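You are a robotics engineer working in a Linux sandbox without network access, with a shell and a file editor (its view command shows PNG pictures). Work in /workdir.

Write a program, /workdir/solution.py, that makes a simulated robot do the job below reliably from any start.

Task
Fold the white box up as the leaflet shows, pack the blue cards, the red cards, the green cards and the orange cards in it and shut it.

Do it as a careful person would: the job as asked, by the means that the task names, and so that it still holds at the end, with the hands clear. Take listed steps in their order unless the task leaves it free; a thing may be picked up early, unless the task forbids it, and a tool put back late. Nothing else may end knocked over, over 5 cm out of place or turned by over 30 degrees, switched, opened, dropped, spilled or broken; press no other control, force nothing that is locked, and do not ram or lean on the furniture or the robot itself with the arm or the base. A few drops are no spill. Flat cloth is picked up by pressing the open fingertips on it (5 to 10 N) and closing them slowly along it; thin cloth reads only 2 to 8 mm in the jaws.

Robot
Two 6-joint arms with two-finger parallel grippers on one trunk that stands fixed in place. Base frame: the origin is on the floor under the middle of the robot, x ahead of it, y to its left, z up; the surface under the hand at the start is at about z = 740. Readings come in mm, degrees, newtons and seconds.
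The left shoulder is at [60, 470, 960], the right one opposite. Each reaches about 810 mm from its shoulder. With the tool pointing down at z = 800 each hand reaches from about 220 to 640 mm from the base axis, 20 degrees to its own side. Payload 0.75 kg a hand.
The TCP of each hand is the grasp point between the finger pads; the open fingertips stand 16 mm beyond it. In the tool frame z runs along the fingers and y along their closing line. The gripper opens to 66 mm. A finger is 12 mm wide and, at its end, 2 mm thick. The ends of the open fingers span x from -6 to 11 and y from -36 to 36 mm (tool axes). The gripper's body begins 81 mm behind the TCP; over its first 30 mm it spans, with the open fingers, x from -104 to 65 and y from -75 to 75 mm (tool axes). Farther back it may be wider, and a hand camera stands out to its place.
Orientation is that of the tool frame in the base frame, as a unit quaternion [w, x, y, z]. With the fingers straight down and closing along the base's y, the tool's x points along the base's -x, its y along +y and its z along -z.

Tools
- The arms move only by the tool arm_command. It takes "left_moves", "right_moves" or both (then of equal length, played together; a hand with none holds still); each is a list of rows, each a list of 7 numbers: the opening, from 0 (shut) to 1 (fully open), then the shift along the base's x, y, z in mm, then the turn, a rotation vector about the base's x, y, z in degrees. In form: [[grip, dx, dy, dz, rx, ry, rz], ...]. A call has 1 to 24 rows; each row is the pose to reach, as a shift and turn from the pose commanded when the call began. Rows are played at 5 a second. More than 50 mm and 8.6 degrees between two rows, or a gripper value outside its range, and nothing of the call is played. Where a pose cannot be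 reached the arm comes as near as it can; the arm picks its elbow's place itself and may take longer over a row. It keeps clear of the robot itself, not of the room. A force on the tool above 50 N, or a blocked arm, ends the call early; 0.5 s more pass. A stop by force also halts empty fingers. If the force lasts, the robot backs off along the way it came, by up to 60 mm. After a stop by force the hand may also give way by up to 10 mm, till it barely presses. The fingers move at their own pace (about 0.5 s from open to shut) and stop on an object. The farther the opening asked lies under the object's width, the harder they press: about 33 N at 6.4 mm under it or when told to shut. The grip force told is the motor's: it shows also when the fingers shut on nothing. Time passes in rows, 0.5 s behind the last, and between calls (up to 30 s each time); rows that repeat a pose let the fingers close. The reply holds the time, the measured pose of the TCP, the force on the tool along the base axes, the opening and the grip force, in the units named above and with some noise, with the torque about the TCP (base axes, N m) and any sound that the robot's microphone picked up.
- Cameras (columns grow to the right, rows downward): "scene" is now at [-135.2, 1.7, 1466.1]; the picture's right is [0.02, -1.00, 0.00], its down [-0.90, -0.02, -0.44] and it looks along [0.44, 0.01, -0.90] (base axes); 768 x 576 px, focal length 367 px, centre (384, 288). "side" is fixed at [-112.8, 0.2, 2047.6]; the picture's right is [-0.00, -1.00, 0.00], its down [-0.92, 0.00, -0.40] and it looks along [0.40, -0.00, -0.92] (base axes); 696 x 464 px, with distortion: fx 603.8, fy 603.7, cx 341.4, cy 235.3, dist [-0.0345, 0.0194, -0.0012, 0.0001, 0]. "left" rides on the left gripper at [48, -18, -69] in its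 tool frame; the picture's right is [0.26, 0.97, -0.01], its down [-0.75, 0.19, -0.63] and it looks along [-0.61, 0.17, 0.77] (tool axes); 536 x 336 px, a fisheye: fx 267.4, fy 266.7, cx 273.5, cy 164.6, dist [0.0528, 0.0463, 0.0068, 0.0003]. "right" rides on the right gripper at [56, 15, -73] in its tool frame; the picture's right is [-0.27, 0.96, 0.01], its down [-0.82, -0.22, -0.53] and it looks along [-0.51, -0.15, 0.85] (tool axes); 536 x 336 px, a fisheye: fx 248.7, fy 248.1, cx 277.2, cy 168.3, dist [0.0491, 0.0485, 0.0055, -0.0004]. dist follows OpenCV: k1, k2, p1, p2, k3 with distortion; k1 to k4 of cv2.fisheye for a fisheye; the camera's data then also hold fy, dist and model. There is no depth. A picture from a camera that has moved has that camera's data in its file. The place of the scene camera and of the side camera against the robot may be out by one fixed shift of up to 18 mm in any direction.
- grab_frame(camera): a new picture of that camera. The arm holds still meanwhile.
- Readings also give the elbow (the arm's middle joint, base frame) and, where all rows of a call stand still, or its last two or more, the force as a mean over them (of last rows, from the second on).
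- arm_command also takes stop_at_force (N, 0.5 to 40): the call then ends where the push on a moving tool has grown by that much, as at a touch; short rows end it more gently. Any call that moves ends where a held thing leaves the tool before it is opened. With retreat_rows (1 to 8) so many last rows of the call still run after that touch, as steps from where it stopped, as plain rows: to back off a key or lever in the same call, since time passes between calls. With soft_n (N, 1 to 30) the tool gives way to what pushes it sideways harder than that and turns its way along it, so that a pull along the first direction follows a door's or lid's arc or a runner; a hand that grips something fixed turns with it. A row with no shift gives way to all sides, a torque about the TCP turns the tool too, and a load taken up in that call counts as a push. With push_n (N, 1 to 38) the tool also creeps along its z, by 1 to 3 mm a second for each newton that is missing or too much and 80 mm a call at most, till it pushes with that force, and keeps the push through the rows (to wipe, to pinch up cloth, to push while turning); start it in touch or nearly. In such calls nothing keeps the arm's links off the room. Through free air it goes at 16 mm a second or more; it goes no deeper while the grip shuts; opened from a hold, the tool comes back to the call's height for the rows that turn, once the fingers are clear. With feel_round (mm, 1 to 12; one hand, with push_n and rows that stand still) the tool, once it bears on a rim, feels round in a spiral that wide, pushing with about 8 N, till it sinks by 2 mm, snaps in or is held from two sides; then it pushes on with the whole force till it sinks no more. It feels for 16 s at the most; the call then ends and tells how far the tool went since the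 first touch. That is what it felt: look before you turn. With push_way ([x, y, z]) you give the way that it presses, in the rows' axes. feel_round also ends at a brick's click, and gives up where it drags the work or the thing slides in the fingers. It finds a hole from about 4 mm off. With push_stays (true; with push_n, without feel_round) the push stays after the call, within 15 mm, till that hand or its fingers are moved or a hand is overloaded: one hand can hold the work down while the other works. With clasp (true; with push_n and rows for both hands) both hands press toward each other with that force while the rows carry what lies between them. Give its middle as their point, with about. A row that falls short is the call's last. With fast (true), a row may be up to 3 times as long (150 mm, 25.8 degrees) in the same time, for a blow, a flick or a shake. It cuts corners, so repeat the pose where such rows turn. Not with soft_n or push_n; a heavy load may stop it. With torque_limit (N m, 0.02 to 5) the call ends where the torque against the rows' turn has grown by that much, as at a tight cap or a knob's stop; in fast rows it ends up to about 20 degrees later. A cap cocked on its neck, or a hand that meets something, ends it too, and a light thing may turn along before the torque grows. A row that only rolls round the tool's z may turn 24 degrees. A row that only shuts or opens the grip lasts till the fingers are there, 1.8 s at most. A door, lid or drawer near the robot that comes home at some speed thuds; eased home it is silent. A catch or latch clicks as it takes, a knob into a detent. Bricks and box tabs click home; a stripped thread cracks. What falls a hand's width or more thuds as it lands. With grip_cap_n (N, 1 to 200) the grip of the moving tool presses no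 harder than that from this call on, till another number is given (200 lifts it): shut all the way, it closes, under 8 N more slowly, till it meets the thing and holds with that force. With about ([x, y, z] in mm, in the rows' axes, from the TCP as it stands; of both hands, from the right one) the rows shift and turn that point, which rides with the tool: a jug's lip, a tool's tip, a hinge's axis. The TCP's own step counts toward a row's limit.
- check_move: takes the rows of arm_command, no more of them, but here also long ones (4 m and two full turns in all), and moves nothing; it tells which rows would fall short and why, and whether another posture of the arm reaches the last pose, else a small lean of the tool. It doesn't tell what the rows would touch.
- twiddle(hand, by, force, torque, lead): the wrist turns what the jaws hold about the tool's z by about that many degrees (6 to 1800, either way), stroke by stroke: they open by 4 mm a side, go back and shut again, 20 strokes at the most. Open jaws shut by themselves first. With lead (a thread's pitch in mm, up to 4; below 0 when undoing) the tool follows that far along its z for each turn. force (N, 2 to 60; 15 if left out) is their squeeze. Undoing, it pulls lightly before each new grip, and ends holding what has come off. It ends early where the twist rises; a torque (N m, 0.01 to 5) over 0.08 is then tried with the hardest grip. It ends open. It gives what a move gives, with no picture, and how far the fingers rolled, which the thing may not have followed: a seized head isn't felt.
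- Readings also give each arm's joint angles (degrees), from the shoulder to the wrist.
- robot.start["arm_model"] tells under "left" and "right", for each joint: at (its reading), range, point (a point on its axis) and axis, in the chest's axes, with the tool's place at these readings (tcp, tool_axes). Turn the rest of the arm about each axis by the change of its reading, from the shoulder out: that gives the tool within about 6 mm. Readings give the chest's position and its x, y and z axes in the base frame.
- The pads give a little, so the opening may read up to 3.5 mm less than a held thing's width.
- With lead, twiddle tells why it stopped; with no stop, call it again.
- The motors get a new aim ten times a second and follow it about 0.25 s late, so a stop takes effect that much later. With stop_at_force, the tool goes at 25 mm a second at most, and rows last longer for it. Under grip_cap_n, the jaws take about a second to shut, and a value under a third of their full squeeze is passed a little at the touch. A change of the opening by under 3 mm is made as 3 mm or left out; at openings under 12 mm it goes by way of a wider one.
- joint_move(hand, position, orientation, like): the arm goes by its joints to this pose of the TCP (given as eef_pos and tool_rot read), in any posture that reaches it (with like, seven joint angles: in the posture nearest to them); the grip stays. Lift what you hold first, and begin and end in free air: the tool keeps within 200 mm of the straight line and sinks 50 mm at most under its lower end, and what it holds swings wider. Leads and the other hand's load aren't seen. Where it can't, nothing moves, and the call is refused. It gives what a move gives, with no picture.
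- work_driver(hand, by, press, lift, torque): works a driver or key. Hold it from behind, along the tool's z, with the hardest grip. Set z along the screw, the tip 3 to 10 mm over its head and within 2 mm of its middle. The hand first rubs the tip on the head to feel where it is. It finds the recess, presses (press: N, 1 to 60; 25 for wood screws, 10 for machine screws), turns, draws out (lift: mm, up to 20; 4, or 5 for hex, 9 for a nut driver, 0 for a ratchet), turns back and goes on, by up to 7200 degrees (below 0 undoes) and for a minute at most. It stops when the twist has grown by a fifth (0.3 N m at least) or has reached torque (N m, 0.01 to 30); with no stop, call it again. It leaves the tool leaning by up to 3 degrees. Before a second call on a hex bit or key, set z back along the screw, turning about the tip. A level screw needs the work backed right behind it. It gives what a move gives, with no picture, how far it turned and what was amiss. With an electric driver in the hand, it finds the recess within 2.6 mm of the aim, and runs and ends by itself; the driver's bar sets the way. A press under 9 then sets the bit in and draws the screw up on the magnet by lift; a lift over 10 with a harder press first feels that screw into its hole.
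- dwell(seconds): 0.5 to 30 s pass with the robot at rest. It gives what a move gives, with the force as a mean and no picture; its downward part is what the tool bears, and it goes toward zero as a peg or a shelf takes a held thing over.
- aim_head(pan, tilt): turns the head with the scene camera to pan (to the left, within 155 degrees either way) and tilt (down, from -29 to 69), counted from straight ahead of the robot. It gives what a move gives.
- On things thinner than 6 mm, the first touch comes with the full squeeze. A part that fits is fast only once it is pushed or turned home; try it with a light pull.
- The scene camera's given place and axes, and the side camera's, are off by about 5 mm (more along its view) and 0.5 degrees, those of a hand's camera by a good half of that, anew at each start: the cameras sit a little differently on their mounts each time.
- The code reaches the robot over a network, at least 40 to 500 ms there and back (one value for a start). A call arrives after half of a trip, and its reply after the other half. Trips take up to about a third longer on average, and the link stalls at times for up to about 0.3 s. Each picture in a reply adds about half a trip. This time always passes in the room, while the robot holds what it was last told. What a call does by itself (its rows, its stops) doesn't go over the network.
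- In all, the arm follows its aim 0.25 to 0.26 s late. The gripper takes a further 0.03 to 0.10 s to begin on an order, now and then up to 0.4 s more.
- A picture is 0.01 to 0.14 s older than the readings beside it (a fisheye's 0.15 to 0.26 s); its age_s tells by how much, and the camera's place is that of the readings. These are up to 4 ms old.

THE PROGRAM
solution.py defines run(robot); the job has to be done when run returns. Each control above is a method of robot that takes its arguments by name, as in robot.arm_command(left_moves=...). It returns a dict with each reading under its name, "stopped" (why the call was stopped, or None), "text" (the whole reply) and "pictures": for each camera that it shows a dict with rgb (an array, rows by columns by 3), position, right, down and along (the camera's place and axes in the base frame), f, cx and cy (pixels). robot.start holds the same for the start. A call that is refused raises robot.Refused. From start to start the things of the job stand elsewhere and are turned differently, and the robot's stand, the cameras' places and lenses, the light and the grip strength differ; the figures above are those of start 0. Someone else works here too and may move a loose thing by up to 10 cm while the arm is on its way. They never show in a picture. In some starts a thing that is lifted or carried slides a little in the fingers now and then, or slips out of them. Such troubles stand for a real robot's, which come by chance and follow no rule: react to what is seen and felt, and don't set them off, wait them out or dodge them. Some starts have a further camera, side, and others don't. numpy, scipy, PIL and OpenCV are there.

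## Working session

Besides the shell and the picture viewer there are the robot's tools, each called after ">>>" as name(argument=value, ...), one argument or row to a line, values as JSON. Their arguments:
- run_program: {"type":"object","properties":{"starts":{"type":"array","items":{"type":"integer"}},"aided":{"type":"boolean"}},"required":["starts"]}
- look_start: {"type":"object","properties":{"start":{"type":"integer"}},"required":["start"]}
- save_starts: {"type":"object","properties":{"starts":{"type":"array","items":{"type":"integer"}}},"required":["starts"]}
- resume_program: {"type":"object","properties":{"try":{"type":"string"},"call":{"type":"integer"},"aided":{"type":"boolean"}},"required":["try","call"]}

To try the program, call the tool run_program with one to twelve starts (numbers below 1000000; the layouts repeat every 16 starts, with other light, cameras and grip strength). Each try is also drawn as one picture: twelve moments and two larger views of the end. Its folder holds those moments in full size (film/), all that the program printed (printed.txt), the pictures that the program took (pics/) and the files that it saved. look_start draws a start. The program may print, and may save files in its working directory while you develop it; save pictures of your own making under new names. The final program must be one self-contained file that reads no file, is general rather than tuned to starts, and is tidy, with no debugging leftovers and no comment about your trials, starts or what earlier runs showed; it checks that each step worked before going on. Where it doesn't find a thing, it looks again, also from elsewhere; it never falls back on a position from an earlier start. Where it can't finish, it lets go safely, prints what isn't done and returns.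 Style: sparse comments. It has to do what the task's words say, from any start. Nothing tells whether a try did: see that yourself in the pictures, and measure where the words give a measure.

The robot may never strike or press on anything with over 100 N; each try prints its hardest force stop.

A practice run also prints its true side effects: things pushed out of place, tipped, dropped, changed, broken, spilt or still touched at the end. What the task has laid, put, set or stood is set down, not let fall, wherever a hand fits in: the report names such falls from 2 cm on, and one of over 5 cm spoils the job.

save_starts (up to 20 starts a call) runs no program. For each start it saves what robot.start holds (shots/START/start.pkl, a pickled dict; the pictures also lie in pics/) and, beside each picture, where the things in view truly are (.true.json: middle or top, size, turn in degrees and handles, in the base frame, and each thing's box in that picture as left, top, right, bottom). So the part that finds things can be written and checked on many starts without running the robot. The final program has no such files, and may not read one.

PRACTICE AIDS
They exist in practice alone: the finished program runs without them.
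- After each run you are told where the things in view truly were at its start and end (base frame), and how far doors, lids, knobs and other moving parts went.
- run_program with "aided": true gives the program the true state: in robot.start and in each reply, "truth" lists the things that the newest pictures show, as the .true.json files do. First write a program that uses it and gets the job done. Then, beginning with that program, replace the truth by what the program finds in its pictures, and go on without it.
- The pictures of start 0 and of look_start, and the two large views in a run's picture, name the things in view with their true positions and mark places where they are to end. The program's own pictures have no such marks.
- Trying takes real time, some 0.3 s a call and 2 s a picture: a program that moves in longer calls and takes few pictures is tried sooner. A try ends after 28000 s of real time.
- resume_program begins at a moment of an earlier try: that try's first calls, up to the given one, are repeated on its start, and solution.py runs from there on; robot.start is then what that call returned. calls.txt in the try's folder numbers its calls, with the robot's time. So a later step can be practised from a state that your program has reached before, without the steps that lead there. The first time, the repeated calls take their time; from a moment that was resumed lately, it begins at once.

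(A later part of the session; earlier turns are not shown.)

>>> run_program(
  starts=[11,16,2,13,3,5,6,7],
  aided=true,
)

```text
start 11: the program ran to its end; ended at 905 s after 462 calls; force stops 0; side effects: none; picture: runs/048_start11/film.png
truly, at the start (base frame, mm): white box middle [444.0, -25.0, 751.0], turned -9.0 degrees; blue cards middle [711.0, 284.0, 759.0], turned -15.0 degrees; white box inside top [445.0, -23.0, 753.0], turned -9.0 degrees; red cards middle [461.0, -294.0, 759.0], turned -95.0 degrees; green cards middle [335.0, 339.0, 759.0], turned -119.0 degrees; orange cards middle [622.0, -263.0, 759.0], turned 171.0 degrees; white box left back ear middle [332.0, 101.0, 751.0], turned to 0.0 degrees (shut 90.0, open 0.0); white box left lid wing middle [359.0, 202.0, 751.0], turned to 0.0 degrees (shut 90.0, open 0.0); white box left side middle [315.0, -4.0, 751.0], turned to 0.0 degrees (shut 90.0, open 0.0); white box back wall middle [462.0, 80.0, 751.0], turned to -0.0 degrees (shut 90.0, open 0.0); white box lid middle [478.0, 179.0, 751.0], turned to 0.0 degrees (shut 90.0, open 0.0); white box left front ear middle [298.0, -110.0, 751.0], turned to -0.0 degrees (shut 90.0, open 0.0); white box wall top middle [422.0, -157.0, 751.0], turned to -0.0 degrees (shut 90.0, open 0.0); white box front wall middle [427.0, -130.0, 751.0], turned to -0.0 degrees (shut 90.0, open 0.0); white box inner wall middle [418.0, -184.0, 751.0], turned to -0.0 degrees (shut 90.0, open 0.0); white box lid flap middle [494.0, 275.0, 751.0], turned to 0.0 degrees (shut 90.0, open 0.0)
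truly, at the end (base frame, mm): white box middle [429.0, -126.0, 751.0], turned 1.0 degrees; blue cards middle [711.0, 284.0, 759.0], turned -15.0 degrees; white box inside top [429.0, -124.0, 753.0], turned 1.0 degrees; red cards middle [477.0, -423.0, 759.0], turned -179.0 degrees; green cards middle [323.0, 364.0, 759.0], turned -180.0 degrees; orange cards middle [622.0, -263.0, 759.0], turned 171.0 degrees; white box inner wall middle [432.0, -221.0, 810.0], turned to 81.7 degrees (shut 90.0, open 0.0); white box wall top middle [432.0, -239.0, 793.0], turned to 9.2 degrees (shut 90.0, open 0.0); white box lid flap middle [422.0, 178.0, 751.0], turned to 0.0 degrees (shut 90.0, open 0.0); white box front wall middle [432.0, -222.0, 771.0], turned to 52.0 degrees (shut 90.0, open 0.0); white box right front ear middle [520.0, -203.0, 785.0], turned to 86.6 degrees (shut 90.0, open 0.0); white box left front ear middle [344.0, -205.0, 784.0], turned to 91.2 degrees (shut 90.0, open 0.0); white box lid middle [424.0, 82.0, 751.0], turned to 0.0 degrees (shut 90.0, open 0.0); white box right lid wing middle [545.0, 88.0, 751.0], turned to 0.1 degrees (shut 90.0, open 0.0); white box left lid wing middle [303.0, 82.0, 751.0], turned to 0.1 degrees (shut 90.0, open 0.0); white box right side middle [545.0, -123.0, 774.0], turned to 68.5 degrees (shut 90.0, open 0.0)
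truly, parts that move: white box left back ear turns from 90 (shut) to 0 (open) degrees: 0 at the start, -8.5 to 172 on the way, 79.9 at the end; white box left lid wing turns from 90 (shut) to 0 (open) degrees: 0 at the start, 0 to 0.1 on the way, 0.1 at the end; white box left side turns from 90 (shut) to 0 (open) degrees: 0 at the start, -0.3 to 135.7 on the way, 69.4 at the end; white box back wall turns from 90 (shut) to 0 (open) degrees: -0 at the start, -0.4 to 0.2 on the way, -0 at the end; white box lid turns from 90 (shut) to 0 (open) degrees: 0 at the start, 0 to 0.1 on the way, 0 at the end; white box left front ear turns from 90 (shut) to 0 (open) degrees: -0 at the start, -1.7 to 172 on the way, 91.2 at the end; white box wall top turns from 90 (shut) to 0 (open) degrees: -0 at the start, -0 to 25.4 on the way, 9.2 at the end; white box front wall turns from 90 (shut) to 0 (open) degrees: -0 at the start, -0 to 90.7 on the way, 52 at the end
laying the box ready: the red cards slipped out of the fingers
raising the front wall: the red cards were moved
EXC

start 16: the program ran to its end; ended at 863 s after 408 calls; force stops 0; side effects: none; picture: runs/048_start16/film.png
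truly, at the start (base frame, mm): white box middle [396.0, -119.0, 742.0], turned -13.0 degrees; blue cards middle [296.0, -354.0, 750.0], turned 15.0 degrees; white box inside top [396.0, -117.0, 743.0], turned -13.0 degrees; red cards middle [373.0, 264.0, 750.0], turned -36.0 degrees; green cards middle [515.0, -391.0, 750.0], turned -160.0 degrees; orange cards middle [445.0, 348.0, 750.0], turned 169.0 degrees; white box left lid wing middle [327.0, 114.0, 742.0], turned to 0.0 degrees (shut 90.0, open 0.0); white box right front ear middle [498.0, -254.0, 742.0], turned to -0.0 degrees (shut 90.0, open 0.0); white box inner wall middle [358.0, -276.0, 742.0], turned to -0.0 degrees (shut 90.0, open 0.0); white box left back ear middle [293.0, 14.0, 742.0], turned to 0.0 degrees (shut 90.0, open 0.0); white box lid middle [444.0, 83.0, 742.0], turned to 0.0 degrees (shut 90.0, open 0.0); white box wall top middle [365.0, -250.0, 742.0], turned to -0.0 degrees (shut 90.0, open 0.0); white box front wall middle [371.0, -222.0, 742.0], turned to -0.0 degrees (shut 90.0, open 0.0); white box back wall middle [420.0, -16.0, 742.0], turned to -0.0 degrees (shut 90.0, open 0.0); white box lid flap middle [466.0, 177.0, 742.0], turned to 0.0 degrees (shut 90.0, open 0.0); white box right side middle [523.0, -149.0, 742.0], turned to 0.0 degrees (shut 90.0, open 0.0)
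truly, at the end (base frame, mm): white box middle [427.0, -128.0, 742.0], turned 0.0 degrees; blue cards middle [286.0, -364.0, 750.0], turned 0.0 degrees; white box inside top [427.0, -126.0, 743.0], turned 0.0 degrees; red cards middle [321.0, 348.0, 750.0], turned -1.0 degrees; green cards middle [515.0, -391.0, 750.0], turned -160.0 degrees; orange cards middle [445.0, 348.0, 750.0], turned 169.0 degrees; white box inner wall middle [428.0, -223.0, 799.0], turned to 86.8 degrees (shut 90.0, open 0.0); white box wall top middle [428.0, -242.0, 783.0], turned to 10.0 degrees (shut 90.0, open 0.0); white box lid flap middle [426.0, 176.0, 742.0], turned to 0.0 degrees (shut 90.0, open 0.0); white box front wall middle [428.0, -225.0, 761.0], turned to 51.6 degrees (shut 90.0, open 0.0); white box right front ear middle [516.0, -207.0, 775.0], turned to 87.1 degrees (shut 90.0, open 0.0); white box left front ear middle [340.0, -205.0, 775.0], turned to 91.9 degrees (shut 90.0, open 0.0); white box lid middle [427.0, 79.0, 742.0], turned to 0.0 degrees (shut 90.0, open 0.0); white box right lid wing middle [548.0, 83.0, 742.0], turned to 0.2 degrees (shut 90.0, open 0.0); white box left lid wing middle [306.0, 82.0, 742.0], turned to 0.8 degrees (shut 90.0, open 0.0); white box right side middle [543.0, -128.0, 765.0], turned to 68.8 degrees (shut 90.0, open 0.0)
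truly, parts that move: white box left lid wing turns from 90 (shut) to 0 (open) degrees: 0 at the start, 0 to 0.8 on the way, 0.8 at the end; white box right front ear turns from 90 (shut) to 0 (open) degrees: -0 at the start, -0.9 to 172 on the way, 87.1 at the end; white box inner wall turns from 90 (shut) to 0 (open) degrees: -0 at the start, -0 to 154.5 on the way, 86.8 at the end; white box left back ear turns from 90 (shut) to 0 (open) degrees: 0 at the start, -7.2 to 172 on the way, 84.1 at the end; white box lid turns from 90 (shut) to 0 (open) degrees: 0 at the start, -0.2 to 0.2 on the way, 0 at the end; white box wall top turns from 90 (shut) to 0 (open) degrees: -0 at the start, -0 to 25.4 on the way, 10 at the end; white box front wall turns from 90 (shut) to 0 (open) degrees: -0 at the start, -0 to 91.4 on the way, 51.6 at the end; white box back wall turns from 90 (shut) to 0 (open) degrees: -0 at the start, -0.3 to 0.6 on the way, -0 at the end
locking the inner wall: the box did not slide
EXC

start 2: the program ran to its end; ended at 769 s after 335 calls; force stops 0; side effects: none; picture: runs/048_start2/film.png
truly, at the start (base frame, mm): white box middle [397.0, -72.0, 749.0], turned 14.0 degrees; blue cards middle [385.0, -375.0, 757.0], turned 126.0 degrees; white box inside top [397.0, -70.0, 750.0], turned 14.0 degrees; red cards middle [650.0, -230.0, 757.0], turned 118.0 degrees; green cards middle [271.0, 359.0, 757.0], turned -46.0 degrees; orange cards middle [431.0, 387.0, 757.0], turned -110.0 degrees; white box left side middle [270.0, -104.0, 749.0], turned to 0.0 degrees (shut 90.0, open 0.0); white box left front ear middle [296.0, -208.0, 749.0], turned to -0.0 degrees (shut 90.0, open 0.0); white box front wall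 middle [423.0, -175.0, 749.0], turned to -0.0 degrees (shut 90.0, open 0.0); white box wall top middle [430.0, -202.0, 749.0], turned to -0.0 degrees (shut 90.0, open 0.0); white box inner wall middle [437.0, -229.0, 749.0], turned to -0.0 degrees (shut 90.0, open 0.0); white box left back ear middle [244.0, -2.0, 749.0], turned to 0.0 degrees (shut 90.0, open 0.0); white box back wall middle [371.0, 31.0, 749.0], turned to -0.0 degrees (shut 90.0, open 0.0); white box right side middle [524.0, -40.0, 749.0], turned to 0.0 degrees (shut 90.0, open 0.0); white box right front ear middle [550.0, -144.0, 749.0], turned to -0.0 degrees (shut 90.0, open 0.0); white box left lid wing middle [228.0, 102.0, 749.0], turned to 0.0 degrees (shut 90.0, open 0.0)
truly, at the end (base frame, mm): white box middle [428.0, -125.0, 749.0], turned 2.0 degrees; blue cards middle [385.0, -375.0, 757.0], turned 126.0 degrees; white box inside top [428.0, -123.0, 750.0], turned 2.0 degrees; red cards middle [650.0, -230.0, 757.0], turned 118.0 degrees; green cards middle [271.0, 359.0, 757.0], turned -46.0 degrees; orange cards middle [431.0, 387.0, 757.0], turned -110.0 degrees; white box inner wall middle [431.0, -220.0, 807.0], turned to 85.1 degrees (shut 90.0, open 0.0); white box wall top middle [431.0, -238.0, 791.0], turned to 9.8 degrees (shut 90.0, open 0.0); white box lid flap middle [418.0, 179.0, 749.0], turned to 0.0 degrees (shut 90.0, open 0.0); white box front wall middle [431.0, -222.0, 768.0], turned to 51.9 degrees (shut 90.0, open 0.0); white box left front ear middle [343.0, -205.0, 782.0], turned to 91.5 degrees (shut 90.0, open 0.0); white box right front ear middle [518.0, -202.0, 782.0], turned to 87.7 degrees (shut 90.0, open 0.0); white box lid middle [421.0, 82.0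, 749.0], turned to 0.0 degrees (shut 90.0, open 0.0); white box right lid wing middle [542.0, 89.0, 749.0], turned to 0.1 degrees (shut 90.0, open 0.0); white box left lid wing middle [300.0, 82.0, 749.0], turned to 1.0 degrees (shut 90.0, open 0.0); white box left side middle [313.0, -129.0, 772.0], turned to 70.9 degrees (shut 90.0, open 0.0)
truly, parts that move: white box left side turns from 90 (shut) to 0 (open) degrees: 0 at the start, 0 to 136.8 on the way, 70.9 at the end; white box left front ear turns from 90 (shut) to 0 (open) degrees: -0 at the start, -3.9 to 172 on the way, 91.5 at the end; white box front wall turns from 90 (shut) to 0 (open) degrees: -0 at the start, -0 to 90.7 on the way, 51.9 at the end; white box wall top turns from 90 (shut) to 0 (open) degrees: -0 at the start, -0 to 24.6 on the way, 9.8 at the end; white box inner wall turns from 90 (shut) to 0 (open) degrees: -0 at the start, -0 to 154.5 on the way, 85.1 at the end; white box left back ear turns from 90 (shut) to 0 (open) degrees: 0 at the start, -11.8 to 172 on the way, 79 at the end; white box back wall turns from 90 (shut) to 0 (open) degrees: -0 at the start, -0 to 0.8 on the way, -0 at the end; white box right side turns from 90 (shut) to 0 (open) degrees: 0 at the start, 0 to 134.7 on the way, 69.4 at the end
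EXC

start 13: the program ran to its end; ended at 574 s after 287 calls; force stops 0; side effects: none; picture: runs/048_start13/film.png
truly, at the start (base frame, mm): white box middle [459.0, -86.0, 737.0], turned -2.0 degrees; blue cards middle [580.0, 426.0, 745.0], turned 0.0 degrees; white box inside top [459.0, -84.0, 739.0], turned -2.0 degrees; red cards middle [684.0, -368.0, 745.0], turned -60.0 degrees; green cards middle [380.0, -359.0, 745.0], turned -142.0 degrees; orange cards middle [468.0, 308.0, 745.0], turned 147.0 degrees; white box inner wall middle [455.0, -247.0, 737.0], turned to -0.0 degrees (shut 90.0, open 0.0); white box wall top middle [455.0, -220.0, 737.0], turned to -0.0 degrees (shut 90.0, open 0.0); white box front wall middle [456.0, -192.0, 737.0], turned to -0.0 degrees (shut 90.0, open 0.0); white box right front ear middle [587.0, -197.0, 737.0], turned to -0.0 degrees (shut 90.0, open 0.0); white box left front ear middle [325.0, -189.0, 737.0], turned to -0.0 degrees (shut 90.0, open 0.0); white box left lid wing middle [345.0, 128.0, 737.0], turned to 0.0 degrees (shut 90.0, open 0.0); white box left back ear middle [331.0, 24.0, 737.0], turned to 0.0 degrees (shut 90.0, open 0.0); white box lid middle [465.0, 121.0, 737.0], turned to 0.0 degrees (shut 90.0, open 0.0); white box right side middle [590.0, -90.0, 737.0], turned to 0.0 degrees (shut 90.0, open 0.0); white box left side middle [328.0, -82.0, 737.0], turned to 0.0 degrees (shut 90.0, open 0.0)
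truly, at the end (base frame, mm): white box middle [423.0, -125.0, 737.0], turned 2.0 degrees; blue cards middle [580.0, 426.0, 745.0], turned 0.0 degrees; white box inside top [423.0, -124.0, 739.0], turned 2.0 degrees; red cards middle [684.0, -368.0, 745.0], turned -60.0 degrees; green cards middle [375.0, -373.0, 745.0], turned 180.0 degrees; orange cards middle [468.0, 308.0, 745.0], turned 147.0 degrees; white box inner wall middle [426.0, -238.0, 792.0], turned to 78.5 degrees (shut 90.0, open 0.0); white box wall top middle [426.0, -249.0, 769.0], turned to 7.5 degrees (shut 90.0, open 0.0); white box lid flap middle [415.0, 178.0, 737.0], turned to 0.0 degrees (shut 90.0, open 0.0); white box front wall middle [426.0, -227.0, 752.0], turned to 37.1 degrees (shut 90.0, open 0.0); white box left front ear middle [338.0, -205.0, 770.0], turned to 91.5 degrees (shut 90.0, open 0.0); white box right front ear middle [517.0, -200.0, 772.0], turned to 91.6 degrees (shut 90.0, open 0.0); white box lid middle [418.0, 82.0, 737.0], turned to -0.0 degrees (shut 90.0, open 0.0); white box right lid wing middle [538.0, 88.0, 737.0], turned to 0.1 degrees (shut 90.0, open 0.0); white box left lid wing middle [297.0, 82.0, 737.0], turned to 0.0 degrees (shut 90.0, open 0.0); white box left side middle [308.0, -129.0, 760.0], turned to 69.9 degrees (shut 90.0, open 0.0)
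truly, parts that move: white box inner wall turns from 90 (shut) to 0 (open) degrees: -0 at the start, -0 to 154.6 on the way, 78.5 at the end; white box wall top turns from 90 (shut) to 0 (open) degrees: -0 at the start, -0 to 24.9 on the way, 7.5 at the end; white box front wall turns from 90 (shut) to 0 (open) degrees: -0 at the start, -0 to 79.1 on the way, 37.1 at the end; white box right front ear turns from 90 (shut) to 0 (open) degrees: -0 at the start, -0.1 to 172 on the way, 91.6 at the end; white box left front ear turns from 90 (shut) to 0 (open) degrees: -0 at the start, -3.4 to 172 on the way, 91.5 at the end; white box left lid wing turns from 90 (shut) to 0 (open) degrees: 0 at the start, 0 to 0 on the way, 0 at the end; white box left back ear turns from 90 (shut) to 0 (open) degrees: 0 at the start, -12.3 to 172 on the way, 91.2 at the end; white box lid turns from 90 (shut) to 0 (open) degrees: 0 at the start, 0 to 0 on the way, -0 at the end
EXC

start 3: the program ran to its end; ended at 786 s after 390 calls; force stops 0; side effects: none; picture: runs/048_start3/film.png
truly, at the start (base frame, mm): white box middle [355.0, -21.0, 732.0], turned 6.0 degrees; blue cards middle [334.0, -354.0, 740.0], turned 179.0 degrees; white box inside top [355.0, -20.0, 733.0], turned 6.0 degrees; red cards middle [536.0, -380.0, 740.0], turned -41.0 degrees; green cards middle [339.0, 376.0, 740.0], turned -173.0 degrees; orange cards middle [569.0, 236.0, 740.0], turned -164.0 degrees; white box inner wall middle [373.0, -182.0, 732.0], turned to -0.0 degrees (shut 90.0, open 0.0); white box wall top middle [370.0, -155.0, 732.0], turned to -0.0 degrees (shut 90.0, open 0.0); white box right front ear middle [497.0, -113.0, 732.0], turned to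 -0.0 degrees (shut 90.0, open 0.0); white box front wall middle [367.0, -127.0, 732.0], turned to -0.0 degrees (shut 90.0, open 0.0); white box left back ear middle [213.0, 69.0, 732.0], turned to 0.0 degrees (shut 90.0, open 0.0); white box left front ear middle [237.0, -143.0, 732.0], turned to -0.0 degrees (shut 90.0, open 0.0); white box back wall middle [344.0, 84.0, 732.0], turned to -0.0 degrees (shut 90.0, open 0.0); white box left lid wing middle [212.0, 174.0, 732.0], turned to 0.0 degrees (shut 90.0, open 0.0); white box lid middle [332.0, 185.0, 732.0], turned to 0.0 degrees (shut 90.0, open 0.0); white box right side middle [486.0, -7.0, 732.0], turned to 0.0 degrees (shut 90.0, open 0.0)
truly, at the end (base frame, mm): white box middle [418.0, -127.0, 732.0], turned 2.0 degrees; blue cards middle [334.0, -354.0, 740.0], turned 179.0 degrees; white box inside top [418.0, -125.0, 733.0], turned 2.0 degrees; red cards middle [536.0, -380.0, 740.0], turned -41.0 degrees; green cards middle [339.0, 376.0, 740.0], turned -173.0 degrees; orange cards middle [575.0, 318.0, 740.0], turned 180.0 degrees; white box inner wall middle [422.0, -223.0, 790.0], turned to 84.1 degrees (shut 90.0, open 0.0); white box wall top middle [422.0, -240.0, 773.0], turned to 8.0 degrees (shut 90.0, open 0.0); white box lid flap middle [406.0, 177.0, 732.0], turned to 0.0 degrees (shut 90.0, open 0.0); white box front wall middle [422.0, -224.0, 751.0], turned to 51.8 degrees (shut 90.0, open 0.0); white box right front ear middle [509.0, -202.0, 765.0], turned to 87.8 degrees (shut 90.0, open 0.0); white box left front ear middle [333.0, -207.0, 765.0], turned to 92.1 degrees (shut 90.0, open 0.0); white box lid middle [410.0, 80.0, 732.0], turned to 0.0 degrees (shut 90.0, open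 0.0); white box right lid wing middle [530.0, 88.0, 732.0], turned to 0.2 degrees (shut 90.0, open 0.0); white box left lid wing middle [289.0, 79.0, 732.0], turned to 0.9 degrees (shut 90.0, open 0.0); white box right side middle [533.0, -122.0, 755.0], turned to 68.3 degrees (shut 90.0, open 0.0)
truly, parts that move: white box inner wall turns from 90 (shut) to 0 (open) degrees: -0 at the start, -0 to 154.7 on the way, 84.1 at the end; white box wall top turns from 90 (shut) to 0 (open) degrees: -0 at the start, -0 to 24.4 on the way, 8 at the end; white box right front ear turns from 90 (shut) to 0 (open) degrees: -0 at the start, -0.6 to 172 on the way, 87.8 at the end; white box front wall turns from 90 (shut) to 0 (open) degrees: -0 at the start, -0 to 90.6 on the way, 51.8 at the end; white box left back ear turns from 90 (shut) to 0 (open) degrees: 0 at the start, -14 to 172 on the way, 81.1 at the end; white box left front ear turns from 90 (shut) to 0 (open) degrees: -0 at the start, -2 to 172 on the way, 92.1 at the end; white box back wall turns from 90 (shut) to 0 (open) degrees: -0 at the start, -0.3 to 0.5 on the way, -0 at the end; white box left lid wing turns from 90 (shut) to 0 (open) degrees: 0 at the start, 0 to 0.9 on the way, 0.9 at the end
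EXC

start 5: the program ran to its end; ended at 711 s after 350 calls; force stops 0; side effects: none; picture: runs/048_start5/film.png
truly, at the start (base frame, mm): white box middle [432.0, -111.0, 732.0], turned 2.0 degrees; blue cards middle [328.0, 316.0, 739.0], turned -85.0 degrees; white box inside top [432.0, -109.0, 733.0], turned 2.0 degrees; red cards middle [560.0, -346.0, 739.0], turned -24.0 degrees; green cards middle [459.0, 366.0, 739.0], turned 69.0 degrees; orange cards middle [374.0, -366.0, 739.0], turned 114.0 degrees; white box left lid wing middle [303.0, 94.0, 732.0], turned to 0.0 degrees (shut 90.0, open 0.0); white box left side middle [301.0, -116.0, 732.0], turned to 0.0 degrees (shut 90.0, open 0.0); white box left back ear middle [297.0, -11.0, 732.0], turned to 0.0 degrees (shut 90.0, open 0.0); white box left front ear middle [305.0, -224.0, 732.0], turned to -0.0 degrees (shut 90.0, open 0.0); white box lid middle [424.0, 96.0, 732.0], turned to 0.0 degrees (shut 90.0, open 0.0); white box front wall middle [436.0, -217.0, 732.0], turned to -0.0 degrees (shut 90.0, open 0.0); white box wall top middle [437.0, -245.0, 732.0], turned to -0.0 degrees (shut 90.0, open 0.0); white box back wall middle [428.0, -5.0, 732.0], turned to -0.0 degrees (shut 90.0, open 0.0); white box lid flap middle [420.0, 192.0, 732.0], turned to 0.0 degrees (shut 90.0, open 0.0); white box inner wall middle [438.0, -272.0, 732.0], turned to -0.0 degrees (shut 90.0, open 0.0)
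truly, at the end (base frame, mm): white box middle [424.0, -123.0, 732.0], turned 4.0 degrees; blue cards middle [328.0, 348.0, 739.0], turned 1.0 degrees; white box inside top [423.0, -121.0, 733.0], turned 4.0 degrees; red cards middle [565.0, -353.0, 739.0], turned 1.0 degrees; green cards middle [459.0, 366.0, 739.0], turned 69.0 degrees; orange cards middle [377.0, -364.0, 739.0], turned 0.0 degrees; white box inner wall middle [431.0, -217.0, 789.0], turned to 85.0 degrees (shut 90.0, open 0.0); white box wall top middle [432.0, -236.0, 774.0], turned to 12.1 degrees (shut 90.0, open 0.0); white box lid flap middle [401.0, 180.0, 732.0], turned to 0.0 degrees (shut 90.0, open 0.0); white box front wall middle [431.0, -220.0, 751.0], turned to 51.9 degrees (shut 90.0, open 0.0); white box right front ear middle [516.0, -196.0, 765.0], turned to 87.3 degrees (shut 90.0, open 0.0); white box left front ear middle [342.0, -207.0, 765.0], turned to 91.2 degrees (shut 90.0, open 0.0); white box lid middle [408.0, 84.0, 732.0], turned to 0.0 degrees (shut 90.0, open 0.0); white box right lid wing middle [528.0, 96.0, 732.0], turned to 0.0 degrees (shut 90.0, open 0.0); white box left lid wing middle [287.0, 78.0, 732.0], turned to 0.9 degrees (shut 90.0, open 0.0); white box right side middle [538.0, -114.0, 755.0], turned to 70.6 degrees (shut 90.0, open 0.0)
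truly, parts that move: white box left lid wing turns from 90 (shut) to 0 (open) degrees: 0 at the start, 0 to 0.9 on the way, 0.9 at the end; white box left side turns from 90 (shut) to 0 (open) degrees: 0 at the start, 0 to 137.3 on the way, 70.1 at the end; white box left back ear turns from 90 (shut) to 0 (open) degrees: 0 at the start, -12.8 to 172 on the way, 80.9 at the end; white box left front ear turns from 90 (shut) to 0 (open) degrees: -0 at the start, -4 to 172 on the way, 91.2 at the end; white box lid turns from 90 (shut) to 0 (open) degrees: 0 at the start, -0.1 to 0.1 on the way, 0 at the end; white box front wall turns from 90 (shut) to 0 (open) degrees: -0 at the start, -0 to 90.7 on the way, 51.9 at the end; white box wall top turns from 90 (shut) to 0 (open) degrees: -0 at the start, -0.1 to 25.7 on the way, 12.1 at the end; white box back wall turns from 90 (shut) to 0 (open) degrees: -0 at the start, -0 to 0.4 on the way, -0 at the end
EXC

start 6: the program ran to its end; ended at 784 s after 379 calls; force stops 0; side effects: none; picture: runs/048_start6/film.png
truly, at the start (base frame, mm): white box middle [486.0, -121.0, 745.0], turned 8.0 degrees; blue cards middle [617.0, -347.0, 754.0], turned 105.0 degrees; white box inside top [485.0, -119.0, 747.0], turned 8.0 degrees; red cards middle [426.0, -471.0, 754.0], turned 65.0 degrees; green cards middle [419.0, 417.0, 754.0], turned -64.0 degrees; orange cards middle [379.0, 284.0, 754.0], turned 67.0 degrees; white box left lid wing middle [338.0, 72.0, 745.0], turned to 0.0 degrees (shut 90.0, open 0.0); white box lid middle [458.0, 85.0, 745.0], turned to 0.0 degrees (shut 90.0, open 0.0); white box left back ear middle [342.0, -33.0, 745.0], turned to 0.0 degrees (shut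 90.0, open 0.0); white box lid flap middle [445.0, 181.0, 745.0], turned to 0.0 degrees (shut 90.0, open 0.0); white box back wall middle [471.0, -15.0, 745.0], turned to -0.0 degrees (shut 90.0, open 0.0); white box left side middle [356.0, -138.0, 745.0], turned to 0.0 degrees (shut 90.0, open 0.0); white box right lid wing middle [577.0, 104.0, 745.0], turned to 0.0 degrees (shut 90.0, open 0.0); white box left front ear middle [370.0, -245.0, 745.0], turned to -0.0 degrees (shut 90.0, open 0.0); white box right back ear middle [601.0, 2.0, 745.0], turned to 0.0 degrees (shut 90.0, open 0.0); white box front wall middle [500.0, -226.0, 745.0], turned to -0.0 degrees (shut 90.0, open 0.0)
truly, at the end (base frame, mm): white box middle [418.0, -129.0, 745.0], turned 2.0 degrees; blue cards middle [572.0, -380.0, 754.0], turned 179.0 degrees; white box inside top [418.0, -127.0, 747.0], turned 2.0 degrees; red cards middle [426.0, -471.0, 754.0], turned 65.0 degrees; green cards middle [419.0, 417.0, 754.0], turned -64.0 degrees; orange cards middle [538.0, 348.0, 754.0], turned -1.0 degrees; white box inner wall middle [421.0, -223.0, 802.0], turned to 88.4 degrees (shut 90.0, open 0.0); white box wall top middle [422.0, -242.0, 787.0], turned to 10.5 degrees (shut 90.0, open 0.0); white box lid flap middle [408.0, 175.0, 745.0], turned to 0.0 degrees (shut 90.0, open 0.0); white box front wall middle [421.0, -225.0, 765.0], turned to 51.8 degrees (shut 90.0, open 0.0); white box right front ear middle [509.0, -206.0, 779.0], turned to 85.5 degrees (shut 90.0, open 0.0); white box left front ear middle [333.0, -209.0, 779.0], turned to 91.5 degrees (shut 90.0, open 0.0); white box lid middle [411.0, 79.0, 745.0], turned to -0.0 degrees (shut 90.0, open 0.0); white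 box right lid wing middle [532.0, 86.0, 746.0], turned to 0.3 degrees (shut 90.0, open 0.0); white box left lid wing middle [290.0, 78.0, 745.0], turned to 0.0 degrees (shut 90.0, open 0.0); white box right side middle [533.0, -125.0, 768.0], turned to 68.4 degrees (shut 90.0, open 0.0)
truly, parts that move: white box left lid wing turns from 90 (shut) to 0 (open) degrees: 0 at the start, 0 to 0 on the way, 0 at the end; white box lid turns from 90 (shut) to 0 (open) degrees: 0 at the start, 0 to 0 on the way, -0 at the end; white box left back ear turns from 90 (shut) to 0 (open) degrees: 0 at the start, -10.7 to 172 on the way, 82.1 at the end; white box lid flap turns from 90 (shut) to 0 (open) degrees: 0 at the start, 0 to 0 on the way, 0 at the end; white box back wall turns from 90 (shut) to 0 (open) degrees: -0 at the start, -0.1 to 0.4 on the way, 0 at the end; white box left side turns from 90 (shut) to 0 (open) degrees: 0 at the start, -0.4 to 135.8 on the way, 69.4 at the end; white box right lid wing turns from 90 (shut) to 0 (open) degrees: 0 at the start, 0 to 0.3 on the way, 0.3 at the end; white box left front ear turns from 90 (shut) to 0 (open) degrees: -0 at the start, -1.7 to 172 on the way, 91.5 at the end
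EXC

start 7: the program ran to its end; ended at 833 s after 453 calls; force stops 0; side effects: none; picture: runs/048_start7/film.png
truly, at the start (base frame, mm): white box middle [490.0, -18.0, 747.0], turned -3.0 degrees; blue cards middle [533.0, 363.0, 755.0], turned 51.0 degrees; white box inside top [490.0, -16.0, 748.0], turned -3.0 degrees; red cards middle [523.0, -344.0, 755.0], turned -115.0 degrees; green cards middle [405.0, 371.0, 755.0], turned -165.0 degrees; orange cards middle [331.0, -349.0, 755.0], turned 101.0 degrees; white box left lid wing middle [380.0, 198.0, 747.0], turned to 0.0 degrees (shut 90.0, open 0.0); white box left back ear middle [364.0, 94.0, 747.0], turned to 0.0 degrees (shut 90.0, open 0.0); white box lid middle [500.0, 189.0, 747.0], turned to 0.0 degrees (shut 90.0, open 0.0); white box back wall middle [495.0, 88.0, 747.0], turned to -0.0 degrees (shut 90.0, open 0.0); white box lid flap middle [505.0, 286.0, 747.0], turned to 0.0 degrees (shut 90.0, open 0.0); white box left side middle [359.0, -11.0, 747.0], turned to 0.0 degrees (shut 90.0, open 0.0); white box left front ear middle [354.0, -119.0, 747.0], turned to -0.0 degrees (shut 90.0, open 0.0); white box right lid wing middle [621.0, 186.0, 747.0], turned to 0.0 degrees (shut 90.0, open 0.0); white box right back ear middle [626.0, 81.0, 747.0], turned to 0.0 degrees (shut 90.0, open 0.0); white box front wall middle [485.0, -124.0, 747.0], turned to -0.0 degrees (shut 90.0, open 0.0)
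truly, at the end (base frame, mm): white box middle [425.0, -126.0, 747.0], turned 0.0 degrees; blue cards middle [531.0, 381.0, 755.0], turned 1.0 degrees; white box inside top [425.0, -125.0, 748.0], turned 0.0 degrees; red cards middle [526.0, -371.0, 755.0], turned 180.0 degrees; green cards middle [405.0, 371.0, 755.0], turned -165.0 degrees; orange cards middle [334.0, -371.0, 755.0], turned -1.0 degrees; white box inner wall middle [426.0, -246.0, 795.0], turned to 79.7 degrees (shut 90.0, open 0.0); white box wall top middle [426.0, -254.0, 771.0], turned to 10.1 degrees (shut 90.0, open 0.0); white box lid flap middle [423.0, 177.0, 747.0], turned to 0.0 degrees (shut 90.0, open 0.0); white box front wall middle [425.0, -230.0, 758.0], turned to 27.2 degrees (shut 90.0, open 0.0); white box left front ear middle [338.0, -204.0, 780.0], turned to 91.3 degrees (shut 90.0, open 0.0); white box right front ear middle [515.0, -203.0, 781.0], turned to 91.1 degrees (shut 90.0, open 0.0); white box lid middle [423.0, 81.0, 747.0], turned to 0.0 degrees (shut 90.0, open 0.0); white box right lid wing middle [544.0, 85.0, 747.0], turned to 0.2 degrees (shut 90.0, open 0.0); white box left lid wing middle [303.0, 83.0, 747.0], turned to 0.0 degrees (shut 90.0, open 0.0); white box left side middle [310.0, -127.0, 770.0], turned to 69.8 degrees (shut 90.0, open 0.0)
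truly, parts that move: white box left lid wing turns from 90 (shut) to 0 (open) degrees: 0 at the start, 0 to 0 on the way, 0 at the end; white box left back ear turns from 90 (shut) to 0 (open) degrees: 0 at the start, -11.4 to 172 on the way, 91.3 at the end; white box lid turns from 90 (shut) to 0 (open) degrees: 0 at the start, -0.1 to 0.1 on the way, 0 at the end; white box back wall turns from 90 (shut) to 0 (open) degrees: -0 at the start, -0.1 to 0.6 on the way, -0 at the end; white box lid flap turns from 90 (shut) to 0 (open) degrees: 0 at the start, 0 to 0 on the way, 0 at the end; white box left side turns from 90 (shut) to 0 (open) degrees: 0 at the start, 0 to 136.7 on the way, 69.8 at the end; white box left front ear turns from 90 (shut) to 0 (open) degrees: -0 at the start, -3.9 to 172 on the way, 91.3 at the end; white box right lid wing turns from 90 (shut) to 0 (open) degrees: 0 at the start, 0 to 0.2 on the way, 0.2 at the end
raising the front wall: the box did not slide
raising the front wall: the box did not slide
EXC
```

```bash
cd /workdir; R=048 W=150 ./lg 'TROUBLE|AGAIN|Traceback|DONE|CKPT shut'
```

```text
## runs/048_start11 02:34
66 TROUBLE laying the box ready the red cards slipped out of the fingers | 
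68 AGAIN laying the box ready
227 TROUBLE raising the front wall the red cards were moved | 
236 AGAIN raising the front wall
337 AGAIN locking the inner wall
392 AGAIN locking the inner wall
462 AGAIN locking the inner wall
462 Traceback (most recent call last):  line 1751, in run main(job, RESUME and RESUME[0])  line 1791, in main job.insist(*s, tries=TRIES)  line 1305, 
## runs/048_start13 02:34
236 AGAIN raising the front wall
254 AGAIN raising the front wall
287 AGAIN raising the front wall
287 Traceback (most recent call last):  line 1751, in run main(job, RESUME and RESUME[0])  line 1791, in main job.insist(*s, tries=TRIES)  line 1305, 
## runs/048_start16 02:34
243 AGAIN raising the front wall
316 AGAIN locking the inner wall
376 TROUBLE locking the inner wall the box did not slide | 
383 AGAIN locking the inner wall
408 AGAIN locking the inner wall
408 Traceback (most recent call last):  line 1751, in run main(job, RESUME and RESUME[0])  line 1791, in main job.insist(*s, tries=TRIES)  line 1305, 
## runs/048_start2 02:34
211 AGAIN raising the front wall
254 AGAIN locking the inner wall
295 AGAIN locking the inner wall
335 AGAIN locking the inner wall
335 Traceback (most recent call last):  line 1751, in run main(job, RESUME and RESUME[0])  line 1791, in main job.insist(*s, tries=TRIES)  line 1305, 
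## runs/048_start3 02:34
266 AGAIN raising the front wall
309 AGAIN locking the inner wall
350 AGAIN locking the inner wall
390 AGAIN locking the inner wall
390 Traceback (most recent call last):  line 1751, in run main(job, RESUME and RESUME[0])  line 1791, in main job.insist(*s, tries=TRIES)  line 1305, 
## runs/048_start5 02:34
257 AGAIN raising the front wall
300 AGAIN locking the inner wall
325 AGAIN locking the inner wall
350 AGAIN locking the inner wall
350 Traceback (most recent call last):  line 1751, in run main(job, RESUME and RESUME[0])  line 1791, in main job.insist(*s, tries=TRIES)  line 1305, 
## runs/048_start6 02:34
238 AGAIN raising the front wall
256 AGAIN raising the front wall
299 AGAIN locking the inner wall
339 AGAIN locking the inner wall
379 AGAIN locking the inner wall
379 Traceback (most recent call last):  line 1751, in run main(job, RESUME and RESUME[0])  line 1791, in main job.insist(*s, tries=TRIES)  line 1305, 
## runs/048_start7 02:34
319 AGAIN raising the front wall
379 TROUBLE raising the front wall the box did not slide | 
386 AGAIN raising the front wall
446 TROUBLE raising the front wall the box did not slide | 
453 AGAIN raising the front wall
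453 Traceback (most recent call last):  line 1751, in run main(job, RESUME and RESUME[0])  line 1791, in main job.insist(*s, tries=TRIES)  line 1305, 
```

```bash
cd /workdir; for s in 2 3 13; do awk '/CKPT farbackear/{f=1} f' runs/048_start$s/log.txt | grep -v packs | head -n $([ $s = 2 ] && echo 30 || echo 9) | cut -c1-150; echo; done; grep -h -E "pried.*(top|inner)" runs/04[1-8]_*/log.txt | cut -c1-110 | head -30
```

```text
168 == CKPT farbackear t=362 | 
185 look [94, 60, 78] err 0.1 0.1 y-0.5 | (419 -122 749 1 0) Lside=71
190 in (-1 -184 0) d(-1 0 0) F(-9 -25 12) g66.0 | 
195 pried 4 4 (2 -160 44) d(2 12 5) F(2 -10 4) g65.3 | (422 -123 749 2 0) inner=39 top=21
197 located err -0.5 0.6 y-1.0 inner-15| inner=15 top=5
197 off (-5 -192 0) d(-1 -2 0) F(-2 -2 10) g64.2 | 
198 over (3 -107 6) d(3 -10 0) F(-4 -7 10) g30.8 | inner=154 top=24
200 grip (3 -135 34) d(3 -5 4) F(4 0 2) g2.0 | inner=86 top=6
201 carried (3 -82 75) d(3 -6 3) F(-7 -12 3) g2.0 | front=64 inner=56 top=10
202 back (3 -109 53) d(3 -4 2) F(7 6 -2) g1.8 | front=28 inner=90
211 look [89, 45, 43] err 0.0 0.5 y-0.5 front-6 top+60 inner-69| inner=81
211 AGAIN raising the front wall
215 off (-2 -195 4) d(-2 -3 2) F(-1 -3 5) g65.3 | front=3 inner=118 top=12
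216 over (0 -103 6) d(0 -6 0) F(-3 -6 9) g30.1 | front=-0 inner=154 top=25
218 grip (3 -135 31) d(3 -4 1) F(4 1 0) g1.8 | (424 -122 749 2 0) front=6 inner=77 top=7
219 carried (2 -79 74) d(2 -2 2) F(-8 -10 0) g2.0 | front=75 inner=46
220 back (3 -109 53) d(3 -4 2) F(5 4 -1) g2.0 | front=39 inner=82 top=9
229 look [90, 46, 78] err -0.5 0.4 y-0.2 top+73 inner-76| front=35
229 == CKPT raising t=510 | 
234 side (-111 26 5) d(-5 1 0) F(-2 4 27) g2.2 | (419 -124 749 2 0) Lbe=82 Lside=90
235 located err -0.5 0.5 y-0.2 top+73 inner-76 nbe+13| 
237 side (113 -68 25) d(-1 3 4) F(12 2 0) g63.1 | front=55 Rside=92
238 corner (75 -81 37) d(2 8 5) F(-4 -11 1) g63.1 | (422 -122 751 4 1) front=90
239 swung (72 -78 36) d(1 5 4) F(-4 -6 1) g66.0 | Rside=78
240 backed (69 -43 58) d(-1 6 4) F(1 -5 -2) g41.6 | (421 -122 749 4 0) Lside=88
241 rolled (70 -44 46) d(0 9 17) F(-13 -9 23) g31.7 | inner=100 Lfe=95 Lside=90 Rside=81 top=12
254 look [87, 50, 81] err 1.4 -0.9 y-0.3 top+72 inner-76 nbe+13| (429 -122 749 4 0) front=51 inner=85 Lfe=92 Lside=71 Rfe=88 Rside=69 top=9
254 AGAIN locking the inner wall
270 look [88, 47, 82] err -0.3 -0.6 y-0.7 top+72 inner-76 nbe+13| (423 -123 749 1 0) 
275 side (-110 25 5) d(-4 0 0) F(-1 0 26) g1.8 | (418 -127 749 1 0) Lbe=80 Lside=90

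223 == CKPT farbackear t=422 | 
240 look [96, 76, 87] err 0.8 1.2 y1.0 | (413 -127 732 0 0) 
245 in (-2 -185 -2) d(-2 -1 -2) F(-8 -22 7) g65.9 | 
250 pried 4 4 (-9 -148 35) d(-9 26 -2) F(3 -4 -3) g64.8 | front=14 inner=43 top=14
252 located err 1.3 2.3 y0.1 inner-19| front=1 inner=20 top=2
252 off (-3 -193 -2) d(-2 -1 -2) F(-2 -1 2) g64.2 | 
253 over (1 -103 6) d(1 -6 0) F(-6 -7 8) g30.2 | inner=155 top=20
255 grip (3 -138 34) d(3 -7 4) F(1 0 5) g2.1 | inner=90 top=3
256 carried (2 -84 76) d(2 -8 4) F(-9 -13 6) g2.1 | front=64 inner=62 top=7

170 == CKPT farbackear t=334 | 
177 grasp green 0 40.0 0.0 0
179 inspect 186 g(3 0 0 0) s1.6
184 down (-43 -285 2) d(-3 -1 -1) F(-2 -1 2) g63.8 | 
185 shut (-43 -285 3) d(-2 -2 -1) F(-2 0 4) g52.6 | 
191 set (-49 -297 2) d(-1 0 -1) F(-1 1 4) g52.6 | 
209 look [89, 88, 82] err 0.3 0.4 y0.3 | (425 -124 737 1 0) Lside=70
214 in (-2 -184 -1) d(-2 0 0) F(-8 -22 8) g65.9 | 
220 pried 5 4 (-2 -159 44) d(-2 12 3) F(0 -11 6) g64.6 | inner=46 top=17

208 pried 5 4 (2 -172 37) d(2 1 -1) F(1 -14 0) g66.0 | front=7 inner=14 top=15
231 pried 5 4 (2 -171 38) d(2 1 -2) F(1 -13 -1) g66.0 | front=7 inner=14 top=17
254 pried 5 4 (-1 -166 40) d(-1 7 2) F(0 -12 2) g66.0 | inner=16 top=35
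190 pried 5 4 (-1 -161 42) d(-1 10 2) F(0 -9 1) g65.0 | inner=15 top=40
191 pried 5 4 (1 -161 44) d(1 8 1) F(2 -12 4) g65.1 | (418 -80 746 -2 0) inner=16 top=40
181 pried 6 4 (-1 -156 45) d(-1 14 2) F(1 -8 3) g66.0 | inner=49 top=16
179 pried 4 4 (0 -161 42) d(0 12 4) F(0 -12 5) g66.0 | inner=35 top=22
191 pried 5 4 (1 -162 42) d(1 8 0) F(2 -11 2) g65.1 | inner=15 top=39
208 pried 5 4 (0 -160 44) d(0 9 2) F(2 -11 4) g65.1 | inner=16 top=42
266 pried 7 4 (-1 -163 41) d(-1 9 1) F(0 -13 6) g65.6 | inner=40 top=16
220 pried 5 4 (-2 -159 44) d(-2 12 3) F(0 -11 6) g64.6 | inner=46 top=17
227 pried 5 4 (-1 -155 45) d(-1 14 2) F(2 -8 4) g64.4 | inner=49 top=20
195 pried 4 4 (2 -160 44) d(2 12 5) F(2 -10 4) g65.3 | (422 -123 749 2 0) inner=39 top=21
250 pried 4 4 (-9 -148 35) d(-9 26 -2) F(3 -4 -3) g64.8 | front=14 inner=43 top=14
241 pried 6 4 (-2 -160 43) d(-2 9 0) F(2 -11 4) g66.0 | inner=34 top=24
222 pried 4 4 (-1 -164 40) d(-1 10 3) F(-2 -14 5) g66.0 | inner=36 top=19
303 pried 4 4 (0 -164 42) d(0 9 3) F(0 -13 5) g66.0 | (426 -125 747 1 0) inner=36 top=21
```

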